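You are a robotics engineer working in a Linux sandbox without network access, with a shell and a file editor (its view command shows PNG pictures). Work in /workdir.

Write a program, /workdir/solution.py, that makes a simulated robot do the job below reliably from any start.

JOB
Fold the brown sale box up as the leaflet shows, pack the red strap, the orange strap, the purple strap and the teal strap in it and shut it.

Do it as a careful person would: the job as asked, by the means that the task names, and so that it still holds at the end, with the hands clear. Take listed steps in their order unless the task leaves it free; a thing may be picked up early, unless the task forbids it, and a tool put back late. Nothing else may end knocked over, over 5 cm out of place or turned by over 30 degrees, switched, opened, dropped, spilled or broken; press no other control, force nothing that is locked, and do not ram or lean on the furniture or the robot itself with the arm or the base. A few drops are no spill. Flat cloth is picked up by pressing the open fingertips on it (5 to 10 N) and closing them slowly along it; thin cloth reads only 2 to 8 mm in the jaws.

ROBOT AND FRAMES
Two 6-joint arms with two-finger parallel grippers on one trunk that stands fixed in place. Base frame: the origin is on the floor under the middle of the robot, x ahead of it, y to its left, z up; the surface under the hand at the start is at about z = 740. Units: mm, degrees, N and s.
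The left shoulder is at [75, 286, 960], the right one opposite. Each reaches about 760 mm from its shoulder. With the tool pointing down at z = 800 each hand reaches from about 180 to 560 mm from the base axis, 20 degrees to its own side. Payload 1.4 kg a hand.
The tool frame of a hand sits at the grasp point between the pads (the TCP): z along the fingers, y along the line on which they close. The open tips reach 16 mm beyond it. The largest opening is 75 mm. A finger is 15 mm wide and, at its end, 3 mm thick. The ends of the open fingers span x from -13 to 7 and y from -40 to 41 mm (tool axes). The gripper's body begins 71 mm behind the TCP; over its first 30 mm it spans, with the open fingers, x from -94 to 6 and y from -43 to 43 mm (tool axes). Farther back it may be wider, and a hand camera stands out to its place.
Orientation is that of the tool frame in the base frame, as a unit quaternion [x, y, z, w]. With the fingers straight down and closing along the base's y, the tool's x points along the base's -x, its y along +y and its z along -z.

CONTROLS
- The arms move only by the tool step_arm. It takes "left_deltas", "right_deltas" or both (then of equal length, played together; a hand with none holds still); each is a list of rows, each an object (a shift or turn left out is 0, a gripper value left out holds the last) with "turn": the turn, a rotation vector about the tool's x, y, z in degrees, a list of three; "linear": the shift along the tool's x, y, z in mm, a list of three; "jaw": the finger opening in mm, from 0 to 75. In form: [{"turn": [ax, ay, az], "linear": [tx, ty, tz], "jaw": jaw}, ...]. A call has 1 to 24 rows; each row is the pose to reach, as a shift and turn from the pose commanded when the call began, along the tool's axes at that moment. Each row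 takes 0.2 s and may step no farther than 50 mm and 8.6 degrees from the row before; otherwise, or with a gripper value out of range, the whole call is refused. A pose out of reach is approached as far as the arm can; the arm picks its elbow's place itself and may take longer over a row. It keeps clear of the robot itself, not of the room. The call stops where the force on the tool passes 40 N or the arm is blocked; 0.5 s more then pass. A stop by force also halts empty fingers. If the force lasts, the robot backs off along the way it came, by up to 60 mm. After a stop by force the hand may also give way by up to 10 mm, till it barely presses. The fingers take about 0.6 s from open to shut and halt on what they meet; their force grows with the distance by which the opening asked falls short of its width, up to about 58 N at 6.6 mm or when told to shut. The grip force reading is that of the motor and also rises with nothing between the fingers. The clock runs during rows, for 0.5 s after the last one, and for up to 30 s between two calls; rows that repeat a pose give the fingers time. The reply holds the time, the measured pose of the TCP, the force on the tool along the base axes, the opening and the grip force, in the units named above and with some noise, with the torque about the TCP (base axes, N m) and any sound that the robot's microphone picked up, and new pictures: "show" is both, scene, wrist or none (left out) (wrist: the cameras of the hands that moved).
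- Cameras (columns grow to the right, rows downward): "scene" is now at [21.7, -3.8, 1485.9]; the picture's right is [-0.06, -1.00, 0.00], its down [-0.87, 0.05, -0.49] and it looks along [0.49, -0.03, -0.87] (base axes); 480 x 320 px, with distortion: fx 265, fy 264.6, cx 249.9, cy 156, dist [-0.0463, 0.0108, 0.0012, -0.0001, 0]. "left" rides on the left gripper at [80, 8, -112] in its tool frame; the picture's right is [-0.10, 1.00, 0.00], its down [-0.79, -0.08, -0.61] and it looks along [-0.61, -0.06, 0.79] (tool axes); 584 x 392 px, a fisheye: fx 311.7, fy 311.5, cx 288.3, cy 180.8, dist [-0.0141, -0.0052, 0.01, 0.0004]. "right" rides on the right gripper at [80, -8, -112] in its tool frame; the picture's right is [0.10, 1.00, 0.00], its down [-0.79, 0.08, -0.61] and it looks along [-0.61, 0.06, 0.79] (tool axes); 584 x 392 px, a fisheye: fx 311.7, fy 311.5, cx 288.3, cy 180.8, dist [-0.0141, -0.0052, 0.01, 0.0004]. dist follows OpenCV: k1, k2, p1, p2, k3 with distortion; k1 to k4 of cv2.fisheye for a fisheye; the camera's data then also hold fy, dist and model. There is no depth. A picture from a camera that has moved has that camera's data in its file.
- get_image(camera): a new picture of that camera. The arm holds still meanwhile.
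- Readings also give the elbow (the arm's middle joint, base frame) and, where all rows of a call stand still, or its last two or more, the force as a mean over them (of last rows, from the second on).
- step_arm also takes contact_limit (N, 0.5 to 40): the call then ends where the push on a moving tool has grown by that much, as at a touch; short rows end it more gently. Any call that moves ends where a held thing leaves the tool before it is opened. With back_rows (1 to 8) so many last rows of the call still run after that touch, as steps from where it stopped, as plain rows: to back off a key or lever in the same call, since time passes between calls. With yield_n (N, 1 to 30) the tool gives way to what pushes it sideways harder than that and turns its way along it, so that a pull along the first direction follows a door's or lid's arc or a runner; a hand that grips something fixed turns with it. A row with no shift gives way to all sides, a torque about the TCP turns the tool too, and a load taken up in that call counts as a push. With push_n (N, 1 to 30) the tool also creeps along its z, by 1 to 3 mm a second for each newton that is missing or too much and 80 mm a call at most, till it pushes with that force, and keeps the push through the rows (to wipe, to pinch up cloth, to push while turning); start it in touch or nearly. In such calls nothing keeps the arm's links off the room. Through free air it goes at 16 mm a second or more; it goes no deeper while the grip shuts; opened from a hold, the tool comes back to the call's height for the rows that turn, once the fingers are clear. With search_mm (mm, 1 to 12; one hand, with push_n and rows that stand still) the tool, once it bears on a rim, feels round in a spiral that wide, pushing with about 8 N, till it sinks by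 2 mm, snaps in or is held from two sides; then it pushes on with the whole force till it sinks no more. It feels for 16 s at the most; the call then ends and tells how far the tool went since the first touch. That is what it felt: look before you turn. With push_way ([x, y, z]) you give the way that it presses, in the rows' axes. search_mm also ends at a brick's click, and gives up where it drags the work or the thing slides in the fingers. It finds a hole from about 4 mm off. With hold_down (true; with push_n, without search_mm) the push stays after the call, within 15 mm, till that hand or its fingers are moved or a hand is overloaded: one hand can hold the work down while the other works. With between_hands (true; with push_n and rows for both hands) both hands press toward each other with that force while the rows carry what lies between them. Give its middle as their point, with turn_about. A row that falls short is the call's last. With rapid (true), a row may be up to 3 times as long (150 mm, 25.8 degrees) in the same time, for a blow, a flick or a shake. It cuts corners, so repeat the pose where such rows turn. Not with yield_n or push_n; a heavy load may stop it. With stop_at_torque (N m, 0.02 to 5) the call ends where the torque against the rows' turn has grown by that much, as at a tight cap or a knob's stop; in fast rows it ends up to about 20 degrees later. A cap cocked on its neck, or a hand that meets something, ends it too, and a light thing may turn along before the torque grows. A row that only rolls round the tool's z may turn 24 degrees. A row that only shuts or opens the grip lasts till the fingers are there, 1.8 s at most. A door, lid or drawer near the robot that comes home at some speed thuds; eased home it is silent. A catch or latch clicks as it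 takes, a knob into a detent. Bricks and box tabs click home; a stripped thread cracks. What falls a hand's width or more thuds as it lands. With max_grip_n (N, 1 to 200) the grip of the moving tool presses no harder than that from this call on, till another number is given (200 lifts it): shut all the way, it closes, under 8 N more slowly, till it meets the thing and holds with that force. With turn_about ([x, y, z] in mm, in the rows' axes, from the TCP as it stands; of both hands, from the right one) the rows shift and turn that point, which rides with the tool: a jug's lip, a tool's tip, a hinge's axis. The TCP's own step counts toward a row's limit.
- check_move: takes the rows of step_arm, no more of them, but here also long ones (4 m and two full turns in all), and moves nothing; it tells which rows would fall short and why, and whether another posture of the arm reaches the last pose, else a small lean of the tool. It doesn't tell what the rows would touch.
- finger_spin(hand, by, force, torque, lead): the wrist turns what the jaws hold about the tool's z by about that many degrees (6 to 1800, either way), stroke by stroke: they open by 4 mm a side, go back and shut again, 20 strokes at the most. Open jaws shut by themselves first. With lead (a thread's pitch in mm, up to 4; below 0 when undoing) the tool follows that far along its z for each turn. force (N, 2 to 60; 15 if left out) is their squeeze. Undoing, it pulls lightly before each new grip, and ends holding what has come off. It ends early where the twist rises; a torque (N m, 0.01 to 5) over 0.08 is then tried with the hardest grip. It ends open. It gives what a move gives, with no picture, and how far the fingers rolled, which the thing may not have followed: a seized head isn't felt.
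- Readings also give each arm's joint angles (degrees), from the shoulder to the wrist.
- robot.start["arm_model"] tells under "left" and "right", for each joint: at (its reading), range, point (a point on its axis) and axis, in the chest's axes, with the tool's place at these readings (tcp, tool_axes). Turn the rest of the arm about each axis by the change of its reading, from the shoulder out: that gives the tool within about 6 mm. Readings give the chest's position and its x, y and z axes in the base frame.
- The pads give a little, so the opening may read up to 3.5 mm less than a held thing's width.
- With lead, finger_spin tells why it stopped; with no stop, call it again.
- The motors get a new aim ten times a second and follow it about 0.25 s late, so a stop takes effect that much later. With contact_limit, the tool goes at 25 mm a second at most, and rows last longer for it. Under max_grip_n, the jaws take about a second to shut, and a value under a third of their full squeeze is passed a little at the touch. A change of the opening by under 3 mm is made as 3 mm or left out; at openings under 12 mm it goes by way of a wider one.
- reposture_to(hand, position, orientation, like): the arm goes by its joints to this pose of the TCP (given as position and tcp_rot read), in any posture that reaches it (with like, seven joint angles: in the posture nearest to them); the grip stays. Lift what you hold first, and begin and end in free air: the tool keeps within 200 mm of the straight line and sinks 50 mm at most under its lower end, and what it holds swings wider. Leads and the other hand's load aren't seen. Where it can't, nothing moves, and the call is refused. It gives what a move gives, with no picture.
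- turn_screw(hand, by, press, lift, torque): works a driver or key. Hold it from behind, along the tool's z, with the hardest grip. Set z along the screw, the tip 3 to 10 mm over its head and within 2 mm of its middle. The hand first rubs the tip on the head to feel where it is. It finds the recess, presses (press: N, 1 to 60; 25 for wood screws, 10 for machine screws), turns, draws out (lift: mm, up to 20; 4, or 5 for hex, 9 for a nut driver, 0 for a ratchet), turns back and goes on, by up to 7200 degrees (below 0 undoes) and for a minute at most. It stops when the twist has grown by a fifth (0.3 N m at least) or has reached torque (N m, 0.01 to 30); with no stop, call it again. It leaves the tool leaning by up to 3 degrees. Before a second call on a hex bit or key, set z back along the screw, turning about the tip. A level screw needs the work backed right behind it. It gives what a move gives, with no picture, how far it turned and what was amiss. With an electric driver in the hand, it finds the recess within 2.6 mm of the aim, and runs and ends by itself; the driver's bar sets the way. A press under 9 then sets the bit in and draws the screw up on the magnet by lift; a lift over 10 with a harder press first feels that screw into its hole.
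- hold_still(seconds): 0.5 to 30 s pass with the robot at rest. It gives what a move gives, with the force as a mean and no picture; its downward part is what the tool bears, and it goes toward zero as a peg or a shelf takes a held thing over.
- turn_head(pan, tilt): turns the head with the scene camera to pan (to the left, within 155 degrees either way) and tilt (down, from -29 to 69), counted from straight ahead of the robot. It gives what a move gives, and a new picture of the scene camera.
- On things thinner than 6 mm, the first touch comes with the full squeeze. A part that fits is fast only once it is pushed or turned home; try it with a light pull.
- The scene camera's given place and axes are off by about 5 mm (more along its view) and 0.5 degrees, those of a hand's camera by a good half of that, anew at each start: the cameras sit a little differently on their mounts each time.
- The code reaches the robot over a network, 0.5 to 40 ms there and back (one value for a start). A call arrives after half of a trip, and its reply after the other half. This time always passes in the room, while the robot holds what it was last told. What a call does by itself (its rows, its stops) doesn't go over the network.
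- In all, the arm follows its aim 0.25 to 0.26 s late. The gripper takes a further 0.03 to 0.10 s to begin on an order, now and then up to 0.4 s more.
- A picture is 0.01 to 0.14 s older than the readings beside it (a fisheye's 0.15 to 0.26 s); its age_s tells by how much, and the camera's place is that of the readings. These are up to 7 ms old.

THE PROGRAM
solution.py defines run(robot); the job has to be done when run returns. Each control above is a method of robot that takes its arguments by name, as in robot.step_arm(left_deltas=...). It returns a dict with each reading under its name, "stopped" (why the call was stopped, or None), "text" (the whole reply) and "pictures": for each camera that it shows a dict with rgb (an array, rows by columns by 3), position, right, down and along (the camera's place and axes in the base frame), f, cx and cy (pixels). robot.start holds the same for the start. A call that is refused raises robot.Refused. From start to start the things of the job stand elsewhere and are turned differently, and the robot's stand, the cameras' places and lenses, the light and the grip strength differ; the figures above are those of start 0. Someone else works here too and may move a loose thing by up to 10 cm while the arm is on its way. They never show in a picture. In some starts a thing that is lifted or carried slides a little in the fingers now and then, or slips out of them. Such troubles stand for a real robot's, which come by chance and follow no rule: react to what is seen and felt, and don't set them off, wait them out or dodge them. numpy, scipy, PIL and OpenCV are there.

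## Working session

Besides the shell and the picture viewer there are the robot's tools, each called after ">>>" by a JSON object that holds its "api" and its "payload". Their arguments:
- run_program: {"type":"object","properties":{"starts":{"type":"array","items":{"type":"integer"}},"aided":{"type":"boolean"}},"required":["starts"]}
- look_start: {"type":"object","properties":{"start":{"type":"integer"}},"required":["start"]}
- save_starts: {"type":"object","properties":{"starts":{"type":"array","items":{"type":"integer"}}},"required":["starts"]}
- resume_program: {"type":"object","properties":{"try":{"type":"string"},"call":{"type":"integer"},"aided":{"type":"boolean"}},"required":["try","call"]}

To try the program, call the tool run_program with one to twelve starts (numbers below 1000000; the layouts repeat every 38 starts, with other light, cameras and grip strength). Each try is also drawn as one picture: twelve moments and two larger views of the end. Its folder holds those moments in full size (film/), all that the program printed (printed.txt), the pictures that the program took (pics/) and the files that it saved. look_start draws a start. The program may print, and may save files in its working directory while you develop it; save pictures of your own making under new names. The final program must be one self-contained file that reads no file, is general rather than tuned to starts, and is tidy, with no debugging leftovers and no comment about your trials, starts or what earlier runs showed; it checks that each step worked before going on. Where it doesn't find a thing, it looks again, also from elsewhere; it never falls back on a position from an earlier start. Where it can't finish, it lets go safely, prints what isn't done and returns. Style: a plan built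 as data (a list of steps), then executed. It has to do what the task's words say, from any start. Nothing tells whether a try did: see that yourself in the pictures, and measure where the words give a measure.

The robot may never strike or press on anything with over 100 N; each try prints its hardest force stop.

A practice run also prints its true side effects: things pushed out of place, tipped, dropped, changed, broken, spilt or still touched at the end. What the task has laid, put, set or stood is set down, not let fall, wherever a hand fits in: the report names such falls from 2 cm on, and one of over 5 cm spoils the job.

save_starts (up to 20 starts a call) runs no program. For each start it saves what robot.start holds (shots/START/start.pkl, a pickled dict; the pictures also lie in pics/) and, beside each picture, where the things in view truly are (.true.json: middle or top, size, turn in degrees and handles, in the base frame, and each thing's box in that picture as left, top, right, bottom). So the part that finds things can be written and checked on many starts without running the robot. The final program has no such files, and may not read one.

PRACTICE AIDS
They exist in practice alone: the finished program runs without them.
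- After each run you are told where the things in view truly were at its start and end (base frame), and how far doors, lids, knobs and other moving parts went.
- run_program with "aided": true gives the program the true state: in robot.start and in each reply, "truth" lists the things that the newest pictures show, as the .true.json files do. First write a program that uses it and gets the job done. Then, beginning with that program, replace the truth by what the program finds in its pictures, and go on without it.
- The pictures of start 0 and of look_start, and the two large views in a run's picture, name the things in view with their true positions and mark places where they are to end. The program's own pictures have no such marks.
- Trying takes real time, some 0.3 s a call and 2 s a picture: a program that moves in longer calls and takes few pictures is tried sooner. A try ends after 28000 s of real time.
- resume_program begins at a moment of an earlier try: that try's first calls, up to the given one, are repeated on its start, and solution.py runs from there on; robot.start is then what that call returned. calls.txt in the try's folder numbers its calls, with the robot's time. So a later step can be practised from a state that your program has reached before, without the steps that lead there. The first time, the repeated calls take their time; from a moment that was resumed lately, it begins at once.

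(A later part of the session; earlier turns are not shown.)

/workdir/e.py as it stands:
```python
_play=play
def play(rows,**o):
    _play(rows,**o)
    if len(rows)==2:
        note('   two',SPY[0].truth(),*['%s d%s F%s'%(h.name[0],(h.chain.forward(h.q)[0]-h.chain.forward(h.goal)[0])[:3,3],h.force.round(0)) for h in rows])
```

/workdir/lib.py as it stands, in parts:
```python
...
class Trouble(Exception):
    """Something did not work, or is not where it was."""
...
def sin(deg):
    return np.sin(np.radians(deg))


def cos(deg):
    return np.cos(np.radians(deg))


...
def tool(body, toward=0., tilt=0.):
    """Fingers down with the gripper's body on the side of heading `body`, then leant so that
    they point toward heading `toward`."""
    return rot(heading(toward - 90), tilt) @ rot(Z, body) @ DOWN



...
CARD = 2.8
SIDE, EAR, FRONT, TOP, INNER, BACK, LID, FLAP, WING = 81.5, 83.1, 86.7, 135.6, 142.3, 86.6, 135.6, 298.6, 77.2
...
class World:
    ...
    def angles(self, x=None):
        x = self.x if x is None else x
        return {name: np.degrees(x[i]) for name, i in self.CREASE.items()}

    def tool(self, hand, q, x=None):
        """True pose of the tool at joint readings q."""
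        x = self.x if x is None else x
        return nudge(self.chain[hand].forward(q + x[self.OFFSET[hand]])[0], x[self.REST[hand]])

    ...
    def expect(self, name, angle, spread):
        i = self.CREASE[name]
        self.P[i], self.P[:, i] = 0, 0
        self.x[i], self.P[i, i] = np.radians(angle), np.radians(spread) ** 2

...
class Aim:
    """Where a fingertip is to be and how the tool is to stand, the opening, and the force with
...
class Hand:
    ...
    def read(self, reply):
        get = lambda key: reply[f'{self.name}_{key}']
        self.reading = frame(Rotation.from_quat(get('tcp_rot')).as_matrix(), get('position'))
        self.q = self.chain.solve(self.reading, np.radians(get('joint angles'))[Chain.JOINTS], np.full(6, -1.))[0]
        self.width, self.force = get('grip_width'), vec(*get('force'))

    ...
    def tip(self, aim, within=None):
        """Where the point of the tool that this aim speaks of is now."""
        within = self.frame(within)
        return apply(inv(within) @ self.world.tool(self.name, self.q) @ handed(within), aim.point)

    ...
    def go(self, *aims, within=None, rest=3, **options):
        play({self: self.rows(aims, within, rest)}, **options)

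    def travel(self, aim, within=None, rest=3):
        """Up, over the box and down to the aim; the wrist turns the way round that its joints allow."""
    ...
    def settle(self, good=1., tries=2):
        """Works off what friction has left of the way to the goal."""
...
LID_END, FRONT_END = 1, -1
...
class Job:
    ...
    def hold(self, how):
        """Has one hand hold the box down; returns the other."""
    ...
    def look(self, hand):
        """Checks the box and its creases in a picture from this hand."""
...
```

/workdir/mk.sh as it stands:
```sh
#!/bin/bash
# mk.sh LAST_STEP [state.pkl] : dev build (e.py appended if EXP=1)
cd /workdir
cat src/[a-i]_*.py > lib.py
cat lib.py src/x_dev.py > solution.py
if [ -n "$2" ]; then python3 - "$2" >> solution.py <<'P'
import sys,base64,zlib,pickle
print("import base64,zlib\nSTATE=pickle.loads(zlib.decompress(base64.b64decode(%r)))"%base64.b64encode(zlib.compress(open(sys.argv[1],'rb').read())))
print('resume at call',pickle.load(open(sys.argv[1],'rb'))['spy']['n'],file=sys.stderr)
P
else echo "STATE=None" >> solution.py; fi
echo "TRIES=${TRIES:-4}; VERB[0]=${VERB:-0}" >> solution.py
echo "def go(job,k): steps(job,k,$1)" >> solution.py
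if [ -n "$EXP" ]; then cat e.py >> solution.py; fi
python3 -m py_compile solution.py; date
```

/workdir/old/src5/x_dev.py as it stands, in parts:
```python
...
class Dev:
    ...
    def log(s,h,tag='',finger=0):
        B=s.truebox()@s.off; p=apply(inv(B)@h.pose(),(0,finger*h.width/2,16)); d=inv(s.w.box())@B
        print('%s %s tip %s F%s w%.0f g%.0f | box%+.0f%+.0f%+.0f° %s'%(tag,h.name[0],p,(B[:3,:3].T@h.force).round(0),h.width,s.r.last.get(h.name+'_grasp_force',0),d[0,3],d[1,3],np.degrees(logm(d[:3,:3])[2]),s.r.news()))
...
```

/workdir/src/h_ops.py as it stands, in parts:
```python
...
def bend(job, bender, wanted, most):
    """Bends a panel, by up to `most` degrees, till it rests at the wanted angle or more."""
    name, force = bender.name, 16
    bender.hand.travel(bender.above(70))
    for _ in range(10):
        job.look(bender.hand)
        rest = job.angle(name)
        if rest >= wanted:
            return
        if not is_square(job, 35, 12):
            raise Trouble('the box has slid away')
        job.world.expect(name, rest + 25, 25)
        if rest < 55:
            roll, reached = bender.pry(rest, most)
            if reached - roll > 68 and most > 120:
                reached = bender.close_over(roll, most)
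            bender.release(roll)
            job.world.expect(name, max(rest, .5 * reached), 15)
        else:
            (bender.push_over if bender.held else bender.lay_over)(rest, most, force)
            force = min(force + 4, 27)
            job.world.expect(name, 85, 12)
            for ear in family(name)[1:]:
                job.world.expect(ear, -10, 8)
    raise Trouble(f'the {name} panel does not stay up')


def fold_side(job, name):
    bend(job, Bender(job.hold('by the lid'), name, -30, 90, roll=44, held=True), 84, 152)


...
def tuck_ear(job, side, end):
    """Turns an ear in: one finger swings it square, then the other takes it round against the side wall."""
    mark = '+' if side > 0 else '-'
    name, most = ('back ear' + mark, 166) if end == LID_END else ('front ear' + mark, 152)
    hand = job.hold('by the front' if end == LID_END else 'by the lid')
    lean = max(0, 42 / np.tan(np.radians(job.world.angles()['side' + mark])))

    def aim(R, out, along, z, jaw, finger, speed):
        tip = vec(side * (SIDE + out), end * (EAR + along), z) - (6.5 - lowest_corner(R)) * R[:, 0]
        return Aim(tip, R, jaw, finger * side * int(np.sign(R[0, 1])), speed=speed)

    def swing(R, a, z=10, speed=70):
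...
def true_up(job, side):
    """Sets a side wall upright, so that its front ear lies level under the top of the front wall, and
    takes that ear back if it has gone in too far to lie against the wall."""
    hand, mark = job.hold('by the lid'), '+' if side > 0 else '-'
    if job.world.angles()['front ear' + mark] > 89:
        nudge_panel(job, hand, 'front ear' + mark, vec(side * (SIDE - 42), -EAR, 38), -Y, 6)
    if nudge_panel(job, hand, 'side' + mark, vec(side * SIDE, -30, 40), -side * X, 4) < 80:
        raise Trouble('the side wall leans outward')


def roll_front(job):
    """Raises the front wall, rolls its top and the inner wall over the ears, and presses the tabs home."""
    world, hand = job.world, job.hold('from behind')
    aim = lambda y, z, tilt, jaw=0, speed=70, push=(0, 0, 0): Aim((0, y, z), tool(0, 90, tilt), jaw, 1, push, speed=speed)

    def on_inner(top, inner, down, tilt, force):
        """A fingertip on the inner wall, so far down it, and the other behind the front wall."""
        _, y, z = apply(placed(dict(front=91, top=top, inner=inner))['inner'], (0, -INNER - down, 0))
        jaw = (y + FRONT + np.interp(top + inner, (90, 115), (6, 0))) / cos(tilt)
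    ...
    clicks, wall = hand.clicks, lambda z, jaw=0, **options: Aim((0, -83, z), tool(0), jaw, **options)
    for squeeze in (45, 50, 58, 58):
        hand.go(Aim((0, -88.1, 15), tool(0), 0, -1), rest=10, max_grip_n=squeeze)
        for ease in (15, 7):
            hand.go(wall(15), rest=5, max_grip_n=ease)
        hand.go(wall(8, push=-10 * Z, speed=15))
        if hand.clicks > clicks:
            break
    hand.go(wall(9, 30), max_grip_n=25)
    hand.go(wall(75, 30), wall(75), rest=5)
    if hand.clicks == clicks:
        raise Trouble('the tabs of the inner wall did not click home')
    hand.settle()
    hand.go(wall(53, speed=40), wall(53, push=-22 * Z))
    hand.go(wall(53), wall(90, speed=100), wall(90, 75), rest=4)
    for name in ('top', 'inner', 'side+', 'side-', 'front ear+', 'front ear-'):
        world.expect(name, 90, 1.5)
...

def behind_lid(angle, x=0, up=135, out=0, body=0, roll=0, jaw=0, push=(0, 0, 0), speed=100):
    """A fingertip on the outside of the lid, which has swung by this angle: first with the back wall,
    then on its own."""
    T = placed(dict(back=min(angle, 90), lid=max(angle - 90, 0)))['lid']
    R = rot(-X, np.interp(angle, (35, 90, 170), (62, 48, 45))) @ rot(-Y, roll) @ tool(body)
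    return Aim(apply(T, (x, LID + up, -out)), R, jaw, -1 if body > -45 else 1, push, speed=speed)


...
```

>>> {"api": "resume_program", "payload": {"try": "091_start1", "call": 191, "aided": true}}

```text
start 1: the program ran to its end; ended at 581 s after 90 calls; force stops 0; side effects: sale box is still touched; picture: runs/092_start1/film.png
truly, at the start (base frame, mm): brown sale box middle [390.0, -96.0, 741.0], turned 1.0 degrees; red strap middle [642.0, 340.0, 750.0], turned 92.0 degrees; brown sale box inside top [390.0, -94.0, 743.0], turned 1.0 degrees; orange strap middle [520.0, 357.0, 750.0], turned -107.0 degrees; purple strap middle [430.0, -369.0, 750.0], turned 40.0 degrees; teal strap middle [517.0, -411.0, 750.0], turned 61.0 degrees; brown sale box left lid wing middle [289.0, 122.0, 741.0], turned to 0.0 degrees (shut 90.0, open 0.0); brown sale box lid middle [385.0, 121.0, 741.0], turned to 0.0 degrees (shut 90.0, open 0.0); brown sale box left back ear middle [282.0, 12.0, 741.0], turned to 0.0 degrees (shut 90.0, open 0.0); brown sale box back wall middle [387.0, 15.0, 741.0], turned to -0.0 degrees (shut 90.0, open 0.0); brown sale box left front ear middle [287.0, -211.0, 741.0], turned to -0.0 degrees (shut 90.0, open 0.0); brown sale box front wall middle [393.0, -207.0, 741.0], turned to -0.0 degrees (shut 90.0, open 0.0); brown sale box wall top middle [394.0, -235.0, 741.0], turned to -0.0 degrees (shut 90.0, open 0.0); brown sale box inner wall middle [395.0, -263.0, 741.0], turned to 0.0 degrees (shut 90.0, open 0.0); brown sale box lid flap middle [382.0, 222.0, 741.0], turned to 0.0 degrees (shut 90.0, open 0.0); brown sale box left side middle [284.0, -99.0, 741.0], turned to -0.0 degrees (shut 90.0, open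 0.0)
truly, at the end (base frame, mm): brown sale box middle [389.0, -100.0, 741.0], turned 1.0 degrees; brown sale box inside top [389.0, -98.0, 743.0], turned 1.0 degrees; purple strap middle [525.0, -319.0, 750.0], turned 48.0 degrees; teal strap middle [517.0, -411.0, 750.0], turned 61.0 degrees; brown sale box inner wall middle [391.0, -195.0, 797.0], turned to 71.1 degrees (shut 90.0, open 0.0); brown sale box wall top middle [391.0, -217.0, 784.0], turned to 33.3 degrees (shut 90.0, open 0.0); brown sale box left back ear middle [333.0, -19.0, 767.0], turned to 93.3 degrees (shut 90.0, open 0.0); brown sale box front wall middle [391.0, -201.0, 761.0], turned to 51.9 degrees (shut 90.0, open 0.0); brown sale box right back ear middle [445.0, -14.0, 769.0], turned to 86.6 degrees (shut 90.0, open 0.0); brown sale box back wall middle [388.0, 12.0, 741.0], turned to 0.0 degrees (shut 90.0, open 0.0); brown sale box left front ear middle [337.0, -186.0, 768.0], turned to 84.8 degrees (shut 90.0, open 0.0); brown sale box right front ear middle [446.0, -186.0, 769.0], turned to 82.8 degrees (shut 90.0, open 0.0); brown sale box left side middle [307.0, -101.0, 766.0], turned to 86.8 degrees (shut 90.0, open 0.0); brown sale box right side middle [473.0, -99.0, 766.0], turned to 84.1 degrees (shut 90.0, open 0.0); brown sale box lid middle [387.0, 118.0, 742.0], turned to -0.0 degrees (shut 90.0, open 0.0); brown sale box left lid wing middle [291.0, 120.0, 742.0], turned to 0.1 degrees (shut 90.0, open 0.0)
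truly, parts that move: brown sale box left lid wing turns from 90 (shut) to 0 (open) degrees: 0 at the start, 0 to 0.1 on the way, 0.1 at the end; brown sale box lid turns from 90 (shut) to 0 (open) degrees: 0 at the start, 0 to 0.1 on the way, -0 at the end; brown sale box left back ear turns from 90 (shut) to 0 (open) degrees: 0 at the start, -10.4 to 172 on the way, 93.3 at the end; brown sale box back wall turns from 90 (shut) to 0 (open) degrees: -0 at the start, -0.2 to -0 on the way, 0 at the end; brown sale box left front ear turns from 90 (shut) to 0 (open) degrees: -0 at the start, -10.2 to 151.6 on the way, 84.8 at the end; brown sale box front wall turns from 90 (shut) to 0 (open) degrees: -0 at the start, -0.1 to 91.2 on the way, 51.9 at the end; brown sale box wall top turns from 90 (shut) to 0 (open) degrees: -0 at the start, -0.4 to 58.9 on the way, 33.3 at the end; brown sale box inner wall turns from 90 (shut) to 0 (open) degrees: 0 at the start, 0 to 123.9 on the way, 71.1 at the end
Trouble in "roll the front wall over the ears and lock it": the tabs of the inner wall did not click home
FAILED 12 roll the front wall over the ears and lock it
```

```bash
cd /workdir && cat $(ls -d runs/*|tail -1)/log.txt | cut -c1-160
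```

```text
== 6 turn the far back ear in | call 191 t381 
  v0 r 0.94 box [ 395.3 -101.1    0.8] err [ 6.3 -2.1 -0.2]   
    197 r d[ 1.5 -1.3 -0.4] F[ 1.  1. 15.] w75 g0 
  v1 l 0.88 box [ 397.4 -100.9    0.7] err [ 8.4 -1.9 -0.3]   
    201 l d[ 0.7  6.8 -1.6] F[-6.  6.  1.] w66 g0 S+ 86 BE+ 97
    202 l d[ 1.5  2.3 -1.8] F[ 4. -3. -0.] w66 g0 S+ 83 BE+ 48
    203 l d[ -8.8   8.3 -12.2] F[ 1. -2.  0.] w15 g1 S+ 87 BE+ 162
    204 l d[-1.   3.9 -4.1] F[-1. -0. -2.] w54 g0 S+ 82 BE+ 87
  v2 l 0.98/0.97 box [ 397.7 -100.     0.6] err [ 9.7 -1.  -0.4] S+ 82(82) BE+ 88(87)  
== 7 turn the near back ear in | call 205 t413 
  v3 l 0.93 box [ 397.3 -100.7    0.7] err [ 9.3 -1.7 -0.3]   
    209 l d[-5.6  5.4 -1.3] F[-4.  3.  1.] w65 g0 BE- 89 S- 85 S+ 80 BE+ 107
    210 l d[-1.7  1.1 -0. ] F[ 4. -3. -2.] w65 g0 BE- 44 BE+ 87
    211 l d[-5.6 11.8 -5.1] F[-3.  4.  1.] w18 g11 BE- 172 S- 95
    212 l d[ 0.1 -0.3  0.1] F[ 0. -0. -2.] w58 g0 BE- 93 S- 85
  v4 l 0.92/0.82 box [399.9 -99.5   0.9] err [10.9 -0.5 -0.1] S- 83(85) BE- 91(93)  
== 8 turn the far front ear in | call 213 t432 
  v5 l 0.92 box [ 399.1 -100.2    0.6] err [10.1 -1.2 -0.4]   
    221 l d[ 1.4  2.9 -0.9] F[-0. -0. 20.] w74 g0 
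  v6 r 0.83 box [ 397.8 -101.     0.3] err [ 8.8 -2.  -0.7]   
    225 r d[ 1.3 -2.5  0.2] F[-2. -2. -0.] w66 g0 FE+ 95 S+ 86
    226 r d[ 0.9 -2.  -2.2] F[-5.  1.  1.] w66 g0 FE+ 47
    227 r d[-0.4 -1.6 -4. ] F[ 2. -0. -2.] w23 g0 FE+ 151 S+ 90
    228 r d[ 0.9 -3.2 -1.6] F[ 0.  0. -2.] w52 g0 FE+ 81 S+ 82
  v7 r 0.86/0.84 box [ 398.3 -102.1    0.2] err [ 9.3 -3.1 -0.8] S+ 82(82) FE+ 84(81)  
== 9 turn the near front ear in | call 229 t471 
  v8 r 0.77 box [ 398.7 -101.9    0.4] err [ 9.7 -2.9 -0.6]   
    233 r d[-0.2 -2.8 -1.2] F[-3. -1.  1.] w65 g0 FE- 90 S- 87 FE+ 98
    234 r d[0.1 0.1 0.8] F[ 2.  2. -0.] w65 g0 FE- 44 S- 85 FE+ 81
    235 r d[-0.7 -1.  -1. ] F[-1. -0.  0.] w25 g0 FE- 152 S- 92
    236 r d[1.6 0.5 2.2] F[ 0.  0. -1.] w51 g0 FE- 81 S- 83
  v9 r 0.89/0.85 box [ 397.9 -102.4    0.4] err [ 8.9 -3.4 -0.6] S- 84(83) FE- 82(81)  
== 10 set the near side upright | call 237 t490 
    240 r d[-4.3 -0.6 -1.1] F[-3. -0.  1.] w0 g15 S- 92
    241 r d[-1.2  1.6  0.1] F[ 0. -0. -2.] w0 g15 S- 87
  v10 r 0.97/0.85 box [ 395.1 -102.6    0.9] err [ 6.1 -3.6 -0.1] S- 90(87)  
== 11 set the far side upright | call 242 t502 
    244 r d[ 6.5  1.  -2.9] F[ 5.  0. -2.] w0 g16 S+ 92
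    245 r d[-0.9  0.4 -4.7] F[ 1. -0. -2.] w0 g16 S+ 84
  v11 r 0.86/0.87 box [ 398.8 -101.7    0.8] err [ 9.8 -2.7 -0.2] S+ 83(84)  
== 12 roll the front wall over the ears and lock it | call 246 t509 
  v12 l 0.94 box [ 397.6 -101.3    0.3] err [ 8.6 -2.3 -0.7]   
    253 l d[-3.6  7.6 -5. ] F[-2.  1. 22.] w74 g0 
  v13 r 0.85 box [ 395.8 -101.5    0.3] err [ 6.8 -2.5 -0.7]   
    259 r d[-0.6 -4.4 -1.5] F[-1. -1. -0.] w0 g11 FE- 88 F 83 T 7 I 30 S- 83 FE+ 88 S+ 81
    260 r d[-0.2 -1.1  2.6] F[-4. -3.  5.] w41 g0 FE- 98 F 91 T 35 I 50 FE+ 96
    261 r d[-0.1 -6.3 10.5] F[-2. -1.  9.] w38 g0 FE- 96 I 72
    262 r d[ 0.2 -3.5 17.3] F[-2. -2. 10.] w35 g0 FE- 93 T 32 I 90 FE+ 93 S+ 83
    263 r d[ 1.  -1.2 19.7] F[ 1.  2. 15.] w28 g12 FE- 89 F 89 I 103 FE+ 89
    264 r d[ 1.5  5.6 18. ] F[3. 2. 5.] w9 g41 F 91 T 52 I 124 S- 87 S+ 87
    265 r d[ 0.6  2.5 17.5] F[-5. -1.  6.] w8 g38 T 55 I 122
    267 r d[ 0.7  1.4 23.3] F[-2. -1. 24.] w8 g36 T 58 I 121
    271 r d[ 0.4  1.4 23.1] F[-3. -1. 26.] w8 g46 
    275 r d[ 0.7  1.2 23.4] F[-0. -2. 25.] w8 g46 
    279 r d[ 0.5  1.1 23.2] F[-1. -1. 24.] w8 g46 
    280 r d[ 3.   4.6 21.1] F[-1. -0.  4.] w30 g1 F 88 T 46 I 102
    281 r d[0.2 4.4 1.5] F[ 3.  1. -1.] w0 g32 FE- 85 F 52 T 33 I 71 FE+ 83 S+ 84
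Trouble in "roll the front wall over the ears and lock it": the tabs of the inner wall did not click home
FAILED 12 roll the front wall over the ears and lock it
```

```bash
cd /workdir && python3 - <<'P'
s=open('src/h_ops.py').read()
a=s.index('def roll_front'); b=s.index('def behind_lid')
s=s[:a]+'''def behind_front(z, gap, tilt, inward=0, down=0, out=0, speed=40):
    """One fingertip on the outside of the front wall, and the other so far in from it."""
    return Aim((0, -FRONT - CARD / 2 - out, z), tool(0, 90, tilt), gap / cos(tilt), -1, (0, inward, -down), speed=speed)


def raise_front(job, hand):
    """Swings the front wall upright: from under the inner wall's edge, or by its face if it stands up already."""
    shut = lambda y, z, speed=70: Aim((0, y, z), tool(0, 90, 45), 0, 1, speed=speed)
    hand.travel(shut(-212, 50, 200))
    job.look(hand)
    rest = job.angle('front')
    if rest < 28:
        radius = lambda a: np.interp(a, (0, 30, 85), (90, 82, 78))
        hand.go(shut(-208, 8))
        hand.settle()
        hand.go(shut(-200, 3), shut(-180, 3), *[shut(-FRONT - radius(a) * cos(a), 1.4 + radius(max(a, 30)) * sin(a))
                                               for a in (8, 15, 25, 40, 55, 70, 85, 97)], rest=1)
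    else:
        hand.go(behind_front(12, 53, 45, out=70, speed=100), *[
            behind_front(38 * sin(a), min(53, 98 - .7 * a), 45, a / 25, out=38 * cos(a), speed=70)
            for a in (20, 35, 50, 65, 80, 90)], rest=1)


def roll_front(job):
    """Raises the front wall, wipes its top and the inner wall down over the ears, and presses the tabs home."""
    world, hand = job.world, job.hold('from behind')
    raise_front(job, hand)
    for name, angle in dict(front=50, top=45, inner=50).items():
        world.expect(name, angle, 25)
    for stretch in (((47, 20, 48, 4, 2), (44, 17.5, 45, 6, 7)), ((42, 17.5, 35, 6, 11),), ((40, 18, 22, 6, 14),),
                    ((34, 24, 10, 4, 12),), ((25, 26, 3, 3, 8),), ((15, 24, 0, 2, 5),)):
        hand.go(*[behind_front(*at) for at in stretch], rest=2, max_grip_n=40)
    if hand.tip(behind_front(15, 24, 0))[2] > 27:
        raise Trouble('the inner wall does not go down')
    clicks, wall = hand.clicks, lambda z, jaw=0, **options: Aim((0, -83, z), tool(0), jaw, **options)
    for squeeze in (45, 50, 58, 58):
        hand.go(behind_front(15, 0, 0), rest=10, max_grip_n=squeeze)
        for ease in (15, 7):
            hand.go(wall(15), rest=5, max_grip_n=ease)
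        hand.go(wall(8, push=-10 * Z, speed=15))
        if hand.clicks > clicks:
            break
'''+s[s.index("    hand.go(wall(9, 30), max_grip_n=25)"):b]+s[b:]
open('src/h_ops.py','w').write(s)
P
TRIES=1 VERB=1 ./mk.sh 12 runs/092_start1/s12.pkl
```

```text
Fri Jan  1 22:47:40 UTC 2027resume at call 246
```

>>> {"api": "resume_program", "payload": {"try": "092_start1", "call": 246, "aided": true}}

```text
start 1: the program ran to its end; ended at 546 s after 19 calls; force stops 0; side effects: sale box is still touched; sale box front is still touched; sale box inner is still touched; sale box left back ear is still touched; picture: runs/093_start1/film.png
truly, at the start (base frame, mm): brown sale box middle [390.0, -96.0, 741.0], turned 1.0 degrees; red strap middle [642.0, 340.0, 750.0], turned 92.0 degrees; brown sale box inside top [390.0, -94.0, 743.0], turned 1.0 degrees; orange strap middle [520.0, 357.0, 750.0], turned -107.0 degrees; purple strap middle [430.0, -369.0, 750.0], turned 40.0 degrees; teal strap middle [517.0, -411.0, 750.0], turned 61.0 degrees; brown sale box left lid wing middle [289.0, 122.0, 741.0], turned to 0.0 degrees (shut 90.0, open 0.0); brown sale box lid middle [385.0, 121.0, 741.0], turned to 0.0 degrees (shut 90.0, open 0.0); brown sale box left back ear middle [282.0, 12.0, 741.0], turned to 0.0 degrees (shut 90.0, open 0.0); brown sale box back wall middle [387.0, 15.0, 741.0], turned to -0.0 degrees (shut 90.0, open 0.0); brown sale box left front ear middle [287.0, -211.0, 741.0], turned to -0.0 degrees (shut 90.0, open 0.0); brown sale box front wall middle [393.0, -207.0, 741.0], turned to -0.0 degrees (shut 90.0, open 0.0); brown sale box wall top middle [394.0, -235.0, 741.0], turned to -0.0 degrees (shut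 90.0, open 0.0); brown sale box inner wall middle [395.0, -263.0, 741.0], turned to 0.0 degrees (shut 90.0, open 0.0); brown sale box lid flap middle [382.0, 222.0, 741.0], turned to 0.0 degrees (shut 90.0, open 0.0); brown sale box left side middle [284.0, -99.0, 741.0], turned to -0.0 degrees (shut 90.0, open 0.0)
truly, at the end (base frame, mm): brown sale box middle [389.0, -99.0, 741.0], turned 1.0 degrees; brown sale box inside top [389.0, -98.0, 743.0], turned 1.0 degrees; purple strap middle [525.0, -319.0, 750.0], turned 48.0 degrees; teal strap middle [517.0, -411.0, 750.0], turned 61.0 degrees; brown sale box wall top middle [390.0, -166.0, 787.0], turned to 86.1 degrees (shut 90.0, open 0.0); brown sale box front wall middle [390.0, -177.0, 765.0], turned to 110.0 degrees (shut 90.0, open 0.0); brown sale box inner wall middle [390.0, -149.0, 765.0], turned to 40.8 degrees (shut 90.0, open 0.0); brown sale box back wall middle [387.0, 12.0, 741.0], turned to 0.0 degrees (shut 90.0, open 0.0); brown sale box left back ear middle [319.0, -18.0, 776.0], turned to 92.5 degrees (shut 90.0, open 0.0); brown sale box right back ear middle [458.0, -13.0, 776.0], turned to 86.6 degrees (shut 90.0, open 0.0); brown sale box left front ear middle [300.0, -155.0, 765.0], turned to 171.4 degrees (shut 90.0, open 0.0); brown sale box right front ear middle [480.0, -152.0, 765.0], turned to 171.1 degrees (shut 90.0, open 0.0); brown sale box left side middle [296.0, -101.0, 763.0], turned to 61.4 degrees (shut 90.0, open 0.0); brown sale box right side middle [483.0, -98.0, 763.0], turned to 59.8 degrees (shut 90.0, open 0.0); brown sale box lid middle [386.0, 118.0, 741.0], turned to -0.0 degrees (shut 90.0, open 0.0); brown sale box left lid wing middle [290.0, 120.0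, 742.0], turned to 0.1 degrees (shut 90.0, open 0.0)
truly, parts that move: brown sale box left lid wing turns from 90 (shut) to 0 (open) degrees: 0 at the start, 0 to 0.1 on the way, 0.1 at the end; brown sale box lid turns from 90 (shut) to 0 (open) degrees: 0 at the start, 0 to 0.1 on the way, -0 at the end; brown sale box left back ear turns from 90 (shut) to 0 (open) degrees: 0 at the start, -10.4 to 172 on the way, 92.5 at the end; brown sale box back wall turns from 90 (shut) to 0 (open) degrees: -0 at the start, -0.2 to -0 on the way, 0 at the end; brown sale box left front ear turns from 90 (shut) to 0 (open) degrees: -0 at the start, -10.2 to 171.4 on the way, 171.4 at the end; brown sale box front wall turns from 90 (shut) to 0 (open) degrees: -0 at the start, -0.1 to 111.1 on the way, 110 at the end; brown sale box wall top turns from 90 (shut) to 0 (open) degrees: -0 at the start, -0.4 to 86.1 on the way, 86.1 at the end; brown sale box inner wall turns from 90 (shut) to 0 (open) degrees: 0 at the start, 0 to 45.1 on the way, 40.8 at the end
Trouble in "roll the front wall over the ears and lock it": the inner wall does not go down
FAILED 12 roll the front wall over the ears and lock it
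```

```bash
cd /workdir && cat $(ls -d runs/*|tail -1)/log.txt | cut -c1-160
```

```text
== 12 roll the front wall over the ears and lock it | call 246 t509 
  v0 l 0.92 box [ 397.5 -101.2    0.3] err [ 8.5 -2.2 -0.7]   
    250 l d[-1.3  1.4 -0.2] F[ 0. -1.  1.] w74 g0 
    253 l d[-3.   7.5 -4.2] F[-3.  3. 22.] w74 g0 
  v1 r 0.89 box [ 395.3 -101.3    0.6] err [ 6.3 -2.3 -0.4]   
    256 r d[-0.5  1.  -0.7] F[ 0. -1.  1.] w0 g12 
    259 r d[ 0.8 -3.8 -2.4] F[ 3. -4. -0.] w0 g12 FE- 88 F 84 T 7 I 30 S- 83 FE+ 88 S+ 81
    260 r d[-0.1  5.3  6.9] F[ 0. -7. 10.] w25 g2 FE- 112 F 92 T 11 I 40 FE+ 106
    261 r d[ 0.8 11.4  7.9] F[ 3. -4. 10.] w22 g2 FE- 137 F 100 T 13 I 42 S- 72 FE+ 146 S+ 75
    262 r d[ 1.2 17.6  8.7] F[-1. -3. 11.] w19 g4 FE- 151 F 108 T 16 I 45 S- 64 FE+ 150 S+ 64
    263 r d[ 1.3 17.6  8.6] F[-2. -3. 14.] w25 g4 FE- 158 F 111 T 36 S- 61 FE+ 157 S+ 59
    264 r d[ 1.5 17.1 15.5] F[-3. -3. 15.] w25 g4 FE- 164 T 51 FE+ 163
    265 r d[ 1.5 13.1 17.6] F[-2. -2. 13.] w23 g3 FE- 171 T 86 I 41 FE+ 171
Trouble in "roll the front wall over the ears and lock it": the inner wall does not go down
FAILED 12 roll the front wall over the ears and lock it
```

```bash
cd /workdir && python3 - <<'P'
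s=open('src/h_ops.py').read()
a=s.index('    for stretch in (((47, 20, 48'); b=s.index("        raise Trouble('the inner wall does not go down')")
s=s[:a]+'''    wipe = lambda inside, z, tilt, clear, push: Aim(
        (0, inside - FRONT, z), tool(0, 90, tilt), (inside + clear) / cos(tilt), 1, (0, *push), speed=40)
    for stretch in (((19, 70, 38, 7, (1.5, -2)), (20.5, 63, 28, 7, (1, -4))), ((20.5, 56, 20, 6, (0, -7)),),
                    ((20.5, 49, 14, 4, (0, -10)),), ((20.5, 42, 8, 2, (0, -11)),), ((24.5, 30, 4, 1.4, (0, -8)),),
                    ((23.5, 16, 0, 1.4, (0, -5)),)):
        hand.go(*[wipe(*at) for at in stretch], rest=2, max_grip_n=25)
    if hand.tip(behind_front(15, 24, 0))[2] > 27:
'''+s[b:]
s=s.replace("""('back ear' + mark, 166) if end == LID_END else ('front ear' + mark, 152)""","""('back ear' if end == LID_END else 'front ear') + mark, 164""")
s=s.replace("if job.world.angles()['front ear' + mark] > 89:","if job.world.angles()['front ear' + mark] > 96:")
s=s.replace("name, force = bender.name, 16","name, force = bender.name, 22 if bender.held else 16")
s=s.replace("held=True), 84, 152)","held=True), 86, 153)")
open('src/h_ops.py','w').write(s)
P
TRIES=1 VERB=0 ./mk.sh 12 runs/092_start1/s12.pkl
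cat > lg.sh <<'E'
#!/bin/bash
# lg.sh RUN FIRST [LAST] : log of these steps
awk -v a="$2" -v b="${3:-$2}" '/^== /{k=$2} k>=a&&k<=b' /workdir/runs/$1*/log.txt | cut -c1-170
E
chmod +x lg.sh
```

```text
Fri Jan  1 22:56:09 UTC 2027resume at call 246
```

>>> {"api": "resume_program", "payload": {"try": "092_start1", "call": 246, "aided": true}}

```text
start 1: the program ran to its end; ended at 545 s after 19 calls; force stops 0; side effects: sale box is still touched; sale box front is still touched; sale box inner is still touched; picture: runs/094_start1/film.png
truly, at the start (base frame, mm): brown sale box middle [390.0, -96.0, 741.0], turned 1.0 degrees; red strap middle [642.0, 340.0, 750.0], turned 92.0 degrees; brown sale box inside top [390.0, -94.0, 743.0], turned 1.0 degrees; orange strap middle [520.0, 357.0, 750.0], turned -107.0 degrees; purple strap middle [430.0, -369.0, 750.0], turned 40.0 degrees; teal strap middle [517.0, -411.0, 750.0], turned 61.0 degrees; brown sale box left lid wing middle [289.0, 122.0, 741.0], turned to 0.0 degrees (shut 90.0, open 0.0); brown sale box lid middle [385.0, 121.0, 741.0], turned to 0.0 degrees (shut 90.0, open 0.0); brown sale box left back ear middle [282.0, 12.0, 741.0], turned to 0.0 degrees (shut 90.0, open 0.0); brown sale box back wall middle [387.0, 15.0, 741.0], turned to -0.0 degrees (shut 90.0, open 0.0); brown sale box left front ear middle [287.0, -211.0, 741.0], turned to -0.0 degrees (shut 90.0, open 0.0); brown sale box front wall middle [393.0, -207.0, 741.0], turned to -0.0 degrees (shut 90.0, open 0.0); brown sale box wall top middle [394.0, -235.0, 741.0], turned to -0.0 degrees (shut 90.0, open 0.0); brown sale box inner wall middle [395.0, -263.0, 741.0], turned to 0.0 degrees (shut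 90.0, open 0.0); brown sale box lid flap middle [382.0, 222.0, 741.0], turned to 0.0 degrees (shut 90.0, open 0.0); brown sale box left side middle [284.0, -99.0, 741.0], turned to -0.0 degrees (shut 90.0, open 0.0)
truly, at the end (base frame, mm): brown sale box middle [389.0, -99.0, 741.0], turned 1.0 degrees; brown sale box inside top [389.0, -98.0, 743.0], turned 1.0 degrees; purple strap middle [525.0, -319.0, 750.0], turned 48.0 degrees; teal strap middle [517.0, -411.0, 750.0], turned 61.0 degrees; brown sale box wall top middle [390.0, -184.0, 794.0], turned to 15.4 degrees (shut 90.0, open 0.0); brown sale box inner wall middle [390.0, -164.0, 782.0], turned to 111.6 degrees (shut 90.0, open 0.0); brown sale box front wall middle [390.0, -186.0, 766.0], turned to 90.6 degrees (shut 90.0, open 0.0); brown sale box left front ear middle [335.0, -183.0, 769.0], turned to 90.9 degrees (shut 90.0, open 0.0); brown sale box right front ear middle [446.0, -181.0, 769.0], turned to 90.8 degrees (shut 90.0, open 0.0); brown sale box left back ear middle [331.0, -19.0, 769.0], turned to 93.3 degrees (shut 90.0, open 0.0); brown sale box right back ear middle [445.0, -14.0, 769.0], turned to 86.6 degrees (shut 90.0, open 0.0); brown sale box back wall middle [388.0, 12.0, 741.0], turned to 0.0 degrees (shut 90.0, open 0.0); brown sale box left side middle [305.0, -101.0, 766.0], turned to 83.3 degrees (shut 90.0, open 0.0); brown sale box right side middle [474.0, -98.0, 766.0], turned to 83.0 degrees (shut 90.0, open 0.0); brown sale box lid middle [386.0, 118.0, 742.0], turned to -0.0 degrees (shut 90.0, open 0.0); brown sale box left lid wing middle [290.0, 120.0, 742.0], turned to 0.1 degrees (shut 90.0, open 0.0)
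truly, parts that move: brown sale box left lid wing turns from 90 (shut) to 0 (open) degrees: 0 at the start, 0 to 0.1 on the way, 0.1 at the end; brown sale box lid turns from 90 (shut) to 0 (open) degrees: 0 at the start, 0 to 0 on the way, -0 at the end; brown sale box left back ear turns from 90 (shut) to 0 (open) degrees: 0 at the start, 0 to 93.3 on the way, 93.3 at the end; brown sale box back wall turns from 90 (shut) to 0 (open) degrees: -0 at the start, -0 to -0 on the way, 0 at the end; brown sale box left front ear turns from 90 (shut) to 0 (open) degrees: -0 at the start, -0 to 91.9 on the way, 90.9 at the end; brown sale box front wall turns from 90 (shut) to 0 (open) degrees: -0 at the start, -0 to 90.7 on the way, 90.6 at the end; brown sale box wall top turns from 90 (shut) to 0 (open) degrees: -0 at the start, -0 to 15.4 on the way, 15.4 at the end; brown sale box inner wall turns from 90 (shut) to 0 (open) degrees: 0 at the start, 0 to 111.6 on the way, 111.6 at the end
Trouble in "roll the front wall over the ears and lock it": the inner wall does not go down
FAILED 12 roll the front wall over the ears and lock it
```

```bash
cd /workdir && cat $(ls -d runs/*|tail -1)/log.txt | cut -c1-160
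```

```text
== 12 roll the front wall over the ears and lock it | call 246 t509 
  v0 l 0.94 box [ 397.6 -101.6    0.3] err [ 8.6 -2.6 -0.7]   
    253 l d[-2.9  6.9 -4.3] F[-3.  2. 24.] w74 g0 
  v1 r 0.88 box [ 395.4 -100.9    0.7] err [ 6.4 -1.9 -0.3]   
    259 r d[ 0.8 -3.4 -1.5] F[ 4. -4. -0.] w0 g12 FE- 88 F 83 T 7 I 31 S- 83 FE+ 88 S+ 81
    260 r d[0.6 4.3 5.5] F[ 1. -2.  3.] w30 g1 FE- 92 F 91 T 14 I 50 FE+ 92
    261 r d[1.  4.7 4.4] F[-1.  1.  8.] w27 g0 I 69
    262 r d[0.9 3.2 7.3] F[-3. -1. 15.] w24 g0 I 81
    263 r d[ 0.8  3.5 11.4] F[-3. -1. 17.] w24 g0 I 88
    264 r d[ 1.1  2.2 14.7] F[-0. -1. 14.] w27 g0 I 105
    265 r d[ 0.9  2.5 24.8] F[-2. -2. 18.] w26 g9 I 112 S+ 83
Trouble in "roll the front wall over the ears and lock it": the inner wall does not go down
FAILED 12 roll the front wall over the ears and lock it
```

```bash
cd /workdir && TRIES=1 VERB=0 ./mk.sh 12 runs/080_start1/s03.pkl
```

```text
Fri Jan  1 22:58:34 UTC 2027resume at call 54
```

>>> {"api": "resume_program", "payload": {"try": "080_start1", "call": 54, "aided": true}}

```text
start 1: the program ran to its end; ended at 634 s after 242 calls; force stops 0; side effects: sale box is still touched; sale box front is still touched; sale box roll is still touched; sale box inner is still touched; picture: runs/095_start1/film.png
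truly, at the start (base frame, mm): brown sale box middle [390.0, -96.0, 741.0], turned 1.0 degrees; red strap middle [642.0, 340.0, 750.0], turned 92.0 degrees; brown sale box inside top [390.0, -94.0, 743.0], turned 1.0 degrees; orange strap middle [520.0, 357.0, 750.0], turned -107.0 degrees; purple strap middle [430.0, -369.0, 750.0], turned 40.0 degrees; teal strap middle [517.0, -411.0, 750.0], turned 61.0 degrees; brown sale box left lid wing middle [289.0, 122.0, 741.0], turned to 0.0 degrees (shut 90.0, open 0.0); brown sale box lid middle [385.0, 121.0, 741.0], turned to 0.0 degrees (shut 90.0, open 0.0); brown sale box left back ear middle [282.0, 12.0, 741.0], turned to 0.0 degrees (shut 90.0, open 0.0); brown sale box back wall middle [387.0, 15.0, 741.0], turned to -0.0 degrees (shut 90.0, open 0.0); brown sale box left front ear middle [287.0, -211.0, 741.0], turned to -0.0 degrees (shut 90.0, open 0.0); brown sale box front wall middle [393.0, -207.0, 741.0], turned to -0.0 degrees (shut 90.0, open 0.0); brown sale box wall top middle [394.0, -235.0, 741.0], turned to -0.0 degrees (shut 90.0, open 0.0); brown sale box inner wall middle [395.0, -263.0, 741.0], turned to 0.0 degrees (shut 90.0, open 0.0); brown sale box lid flap middle [382.0, 222.0, 741.0], turned to 0.0 degrees (shut 90.0, open 0.0); brown sale box left side middle [284.0, -99.0, 741.0], turned to -0.0 degrees (shut 90.0, open 0.0)
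truly, at the end (base frame, mm): brown sale box middle [396.0, -104.0, 741.0], turned 2.0 degrees; brown sale box inside top [396.0, -102.0, 743.0], turned 2.0 degrees; purple strap middle [525.0, -319.0, 750.0], turned 48.0 degrees; teal strap middle [517.0, -411.0, 750.0], turned 61.0 degrees; brown sale box wall top middle [400.0, -189.0, 794.0], turned to 11.5 degrees (shut 90.0, open 0.0); brown sale box inner wall middle [399.0, -166.0, 788.0], turned to 99.1 degrees (shut 90.0, open 0.0); brown sale box front wall middle [400.0, -190.0, 766.0], turned to 90.5 degrees (shut 90.0, open 0.0); brown sale box left front ear middle [347.0, -189.0, 767.0], turned to 90.0 degrees (shut 90.0, open 0.0); brown sale box right front ear middle [452.0, -185.0, 766.0], turned to 90.0 degrees (shut 90.0, open 0.0); brown sale box right back ear middle [447.0, -18.0, 766.0], turned to 89.1 degrees (shut 90.0, open 0.0); brown sale box left back ear middle [338.0, -24.0, 767.0], turned to 92.5 degrees (shut 90.0, open 0.0); brown sale box back wall middle [392.0, 7.0, 741.0], turned to 0.0 degrees (shut 90.0, open 0.0); brown sale box right side middle [478.0, -100.0, 766.0], turned to 90.1 degrees (shut 90.0, open 0.0); brown sale box left side middle [314.0, -107.0, 766.0], turned to 87.8 degrees (shut 90.0, open 0.0); brown sale box lid middle [387.0, 113.0, 741.0], turned to -0.0 degrees (shut 90.0, open 0.0); brown sale box right lid wing middle [483.0, 121.0, 742.0], turned to 0.1 degrees (shut 90.0, open 0.0)
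truly, parts that move: brown sale box left lid wing turns from 90 (shut) to 0 (open) degrees: 0 at the start, 0 to 0.2 on the way, 0.2 at the end; brown sale box lid turns from 90 (shut) to 0 (open) degrees: 0 at the start, -0.2 to 0.8 on the way, -0 at the end; brown sale box left back ear turns from 90 (shut) to 0 (open) degrees: 0 at the start, -32.9 to 172 on the way, 92.5 at the end; brown sale box back wall turns from 90 (shut) to 0 (open) degrees: -0 at the start, -0 to 0.8 on the way, 0 at the end; brown sale box left front ear turns from 90 (shut) to 0 (open) degrees: -0 at the start, -32.5 to 166.5 on the way, 90 at the end; brown sale box front wall turns from 90 (shut) to 0 (open) degrees: -0 at the start, -0.1 to 90.5 on the way, 90.5 at the end; brown sale box wall top turns from 90 (shut) to 0 (open) degrees: -0 at the start, -0.9 to 13.1 on the way, 11.5 at the end; brown sale box inner wall turns from 90 (shut) to 0 (open) degrees: 0 at the start, 0 to 99.1 on the way, 99.1 at the end
Trouble in "roll the front wall over the ears and lock it": the inner wall does not go down
FAILED 12 roll the front wall over the ears and lock it
```

```bash
cd /workdir && cat $(ls -d runs/*|tail -1)/log.txt | cut -c1-160 | grep -E '==|[SFTI][+-]? -?[0-9]|!!|Troub' | sed 's/box \[[^]]*\]//'
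```

```text
== 3 fold the far side up | call 54 t100 
    66 r d[-6.9 -1.7 -2.9] F[ 1.  0. 22.] w50 g0 S+ 3
  v2 r 1.00/1.00  err [ 9.8 -3.3 -0.6] S+ 7(3)  
   !! stop 75 stopped in row 15 (right hand): the held thing left the tool; the commanded
    78 r d[ 4.4 -2.7 -2.4] F[ 7. -1. 16.] w50 g0 S+ 22
  v3 r 1.00/0.99  err [ 9.8 -2.8 -0.1] S+ 23(22)  
   !! stop 88 stopped in row 14 (right hand): the held thing left the tool; the commanded
    91 r d[ 7.6 -3.2 -2.6] F[ 6. -3. 17.] w44 g0 box-4-1-1° S+ 36
  v4 r 1.00/1.00  err [10.8 -3.   0.1] S+ 39(36)  
    101 r d[ 0.3  2.6 -1.6] F[ 2.  0. 20.] w62 g3 S+ 44
    102 r d[-1.2 -1.1 -3.8] F[ 2. -0. 22.] w15 g0 FE+ -2 S+ 135 BE+ -2
    104 r d[ 3.5 -1.7  1.1] F[ 1.  1. -2.] w75 g0 S+ 75
  v5 r 1.00/0.97  err [11.3 -3.2  0.1] S+ 76(75)  
    108 r d[ 1.  -2.8  2.4] F[ 7. -0.  6.] w0 g34 FE+ -4 S+ 138 BE+ -4
    109 r d[-3.4 -3.4 -2.2] F[ 6. -1. 22.] w0 g34 FE+ -21 S+ 147 BE+ -22
    110 r d[ 1.3 -2.6  0.5] F[ 2.  0. -1.] w74 g0 FE+ -7 S+ 84 BE+ -7
  v6 r 0.99/0.94  err [11.  -0.3  0.1] S+ 85(84) FE+ -8(-7) BE+ -6(-7)  
    114 r d[-1.  -2.9  2. ] F[5. 0. 6.] w0 g21 FE+ -11 S+ 141 BE+ -12
    115 r d[-5.5 -3.6 -4.4] F[ 5. -0. 26.] w0 g22 FE+ -30 S+ 150 BE+ -31
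    116 r d[ 0.7 -1.7 -0.6] F[4. 1. 0.] w75 g0 FE+ -12 S+ 87 BE+ -12
  v7 r 1.00/0.97  err [ 9.8 -0.6 -0.1] S+ 86(87) FE+ -10(-12) BE+ -11(-12)  
    120 r d[-1.1 -3.   1.2] F[8. 2. 6.] w0 g34 FE+ -17 S+ 144 BE+ -17
    121 r d[-5.7 -4.  -5.5] F[ 5. -0. 28.] w0 g34 FE+ -36 S+ 151 BE+ -36
    122 r d[ 1.2 -1.6 -0.8] F[5. 2. 0.] w75 g0 FE+ -16 S+ 89 BE+ -16
  v8 r 1.00/0.94  err [10.  -0.7 -0.1] S+ 86(89) FE+ -7(-16) BE+ -15(-16)  
    126 r d[-1.9 -3.4  1.1] F[8. 2. 7.] w0 g36 FE+ -20 S+ 145 BE+ -20
    127 r d[-6.9 -4.2 -6.3] F[ 5. -0. 27.] w0 g37 FE+ -43 S+ 153 BE+ -43
    128 r d[ 0.1 -1.4 -1.2] F[4. 2. 0.] w75 g0 FE+ -20 S+ 90 BE+ -21
  v9 r 1.00/0.99  err [10.4 -0.7  0.7] S+ 91(90) FE+ -21(-20) BE+ -20(-21)  
== 4 fold the near side up | call 129 t266 
    137 r d[-3.2  0.8 -0.3] F[-4. -2. 20.] w58 g0 S- 5
  v11 r 0.98/0.99  err [ 9.6 -0.3 -0.4] S- 6(5)  
    145 r d[-7.   0.1 -0.5] F[-4. -1. 20.] w52 g1 S- 58
    146 r d[ 0.8  1.5 -0.3] F[ 0.  0. -2.] w75 g0 S- 26
  v12 r 1.00/1.00  err [10.4  0.4 -0.4] S- 26(26)  
    157 r d[-12.8   0.   -0.1] F[-5.  0. 18.] w46 g6 S- 72
    158 r d[2.1 2.8 0.7] F[ 1.  1. -1.] w75 g0 S- 35
  v13 r 1.00/0.99  err [10.9  0.6 -0.4] S- 34(35)  
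    168 r d[-3.2  0.8 -0.6] F[-2.  1. 20.] w61 g3 S- 46
    169 r d[-3.4  1.3  0.1] F[-4. -1. 19.] w37 g0 S- 105
    170 r d[0.4 0.5 1.5] F[ 1. -1. -1.] w75 g0 S- 54
  v14 r 1.00/0.97  err [10.9 -0.1 -0.4] S- 52(54)  
    177 r d[-1.3  0.1 -0.4] F[-3.  0. 22.] w62 g0 S- 62
    178 r d[-2.8  0.5 -0.2] F[-4. -1. 20.] w25 g2 BE- -2 FE- -2 S- 135
   !! stop 179 stopped in row 3 (right hand): the held thing left the tool; the commanded 
    182 r d[-9.4 -0.1  0.1] F[-6. -2. 20.] w20 g0 box+7-2+0° S- 124
    183 r d[ 0.7  1.6 -0.5] F[-0. -1. -1.] w75 g0 box+7-2+0° S- 74
  v15 r 1.00/1.00  err [9.7 2.2 0.1] S- 74(74)  
    187 r d[-3.4 -0.1  4. ] F[-8. -1.  7.] w0 g43 BE- -4 FE- -4 S- 138
    188 r d[-2.8  0.4  0.4] F[-6.  0. 25.] w0 g43 BE- -24 FE- -24 S- 148
    189 r d[ 1.2 -1.1 -1.9] F[-3. -2. -1.] w75 g0 BE- -9 FE- -9 S- 84
  v16 r 1.00/0.94  err [10.8  1.5 -0.6] S- 84(84) FE- ?(-9) BE- -12(-9)  
    193 r d[0.6 0.5 3.2] F[-8. -2.  6.] w0 g12 box+4+1+1° BE- -13 FE- -13 S- 142
    194 r d[ 0.5  1.2 -0.8] F[-5. -1. 27.] w0 g12 box+4+1+1° BE- -33 FE- -32 S- 150
    195 r d[ 1.1 -0.1  0.3] F[-2. -1.  1.] w75 g0 box+4+1+1° BE- -14 FE- -14 S- 87
  v17 r 1.00/0.99  err [ 9.8 -0.7  0.1] S- 87(87) FE- ?(-14) BE- -14(-14)  
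== 5 lift the edge of the inner wall | call 196 t409 
    208 r d[ 6.3 -1.1  0.7] F[-1. -1. 21.] w40 g0 I 14 S+ 82
  v19 r 0.70/0.66  err [ 7.3 -3.5  0.2] I 11(12) | off: S+ 91(82)
    220 r d[0.8 1.2 0.1] F[-3. -2. 22.] w42 g13 I 59
    221 r d[ 1.5 -1.1 -0.7] F[-0.  1. -1.] w75 g0 I 23
  v20 r 0.76/0.66  err [ 8.3 -3.6  0.4] I 24(23) | off: S+ 91(82)
== 6 turn the far back ear in | call 222 t470 
  v21 r 0.79  err [ 9.3 -4.4  0.2]  | off: S+ 90(82)
  v22 l 0.85  err [ 8.9 -3.5  0. ]  | off: S+ 90(82)
    232 l d[ 5.6 11.   0.2] F[-4.  4.  2.] w66 g0 S+ 87 BE+ 84
    234 l d[ 0.   4.3 -2. ] F[-1.  1.  2.] w15 g2 S+ 89 BE+ 167
  v23 l 0.95/0.93  err [10.4 -2.2 -0.6] S+ 88(88) BE+ 85(89)  
== 7 turn the near back ear in | call 236 t502 
    240 l d[-5.6  6.7 -1.7] F[-3.  4.  1.] w66 g0 BE- 88 S+ 87 BE+ 111
    242 l d[-7.6 12.3 -6.3] F[-3.  5.  1.] w18 g7 BE- 172 S- 95
    243 l d[ 0.2  0.1 -1.9] F[-1. -1. -3.] w58 g0 BE- 93 S- 86
  v25 l 0.88/0.71  err [11.8 -0.9  0.8] S- 83(86) BE- 88(93)  
== 8 turn the far front ear in | call 244 t521 
    258 r d[-1.5 -0.6 -1.3] F[-1. -1.  0.] w16 g0 FE+ 163 S+ 90
  v28 r 0.80/0.78  err [ 9.9 -4.1 -0.3] S+ 89(90) FE+ 93(88)  
== 9 turn the near front ear in | call 260 t560 
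    266 r d[-2.7 -0.5 -2. ] F[ 2.  0. -2.] w15 g0 FE- 166 S- 90
  v30 r 0.86/0.83  err [ 8.9 -3.8  0.3] S- 85(90) FE- 93(90)  
== 10 set the near side upright | call 268 t579 
    272 r d[-1.6  3.2  0.2] F[ 0. -1. -2.] w0 g2 S- 88
  v31 r 0.98/0.89  err [ 7.9 -1.9  0.2] S- 88(88)  
== 11 set the far side upright | call 273 t592 
    275 r d[ 5.6 -1.3 -1.5] F[ 6.  1. -1.] w0 g3 S+ 92 tilt2
  v32 r 0.88/0.86  err [10.  -2.5  0.1] S+ 87(91)  
== 12 roll the front wall over the ears and lock it | call 277 t599 
    290 r d[ 0.4 -4.9 -0.4] F[ 4. -3.  1.] w0 g12 F 76 T 8 I 45 S+ 90
    291 r d[0.5 5.5 4.5] F[ 4. -0.  5.] w30 g2 F 90 T 11 I 57 FE+ 90
    292 r d[1.  4.8 4.7] F[-1.  0.  9.] w27 g0 T 13 I 71
    293 r d[1.  3.  7.2] F[-3. -1. 15.] w24 g0 I 82
    294 r d[ 0.9  3.4 11.3] F[-1. -2. 18.] w24 g0 I 89
    295 r d[ 0.8  2.5 22. ] F[-4. -1. 20.] w27 g0 I 92
    296 r d[ 0.9  0.9 33.7] F[-3. -1. 23.] w24 g1 T 12 I 99
Trouble in "roll the front wall over the ears and lock it": the inner wall does not go down
```

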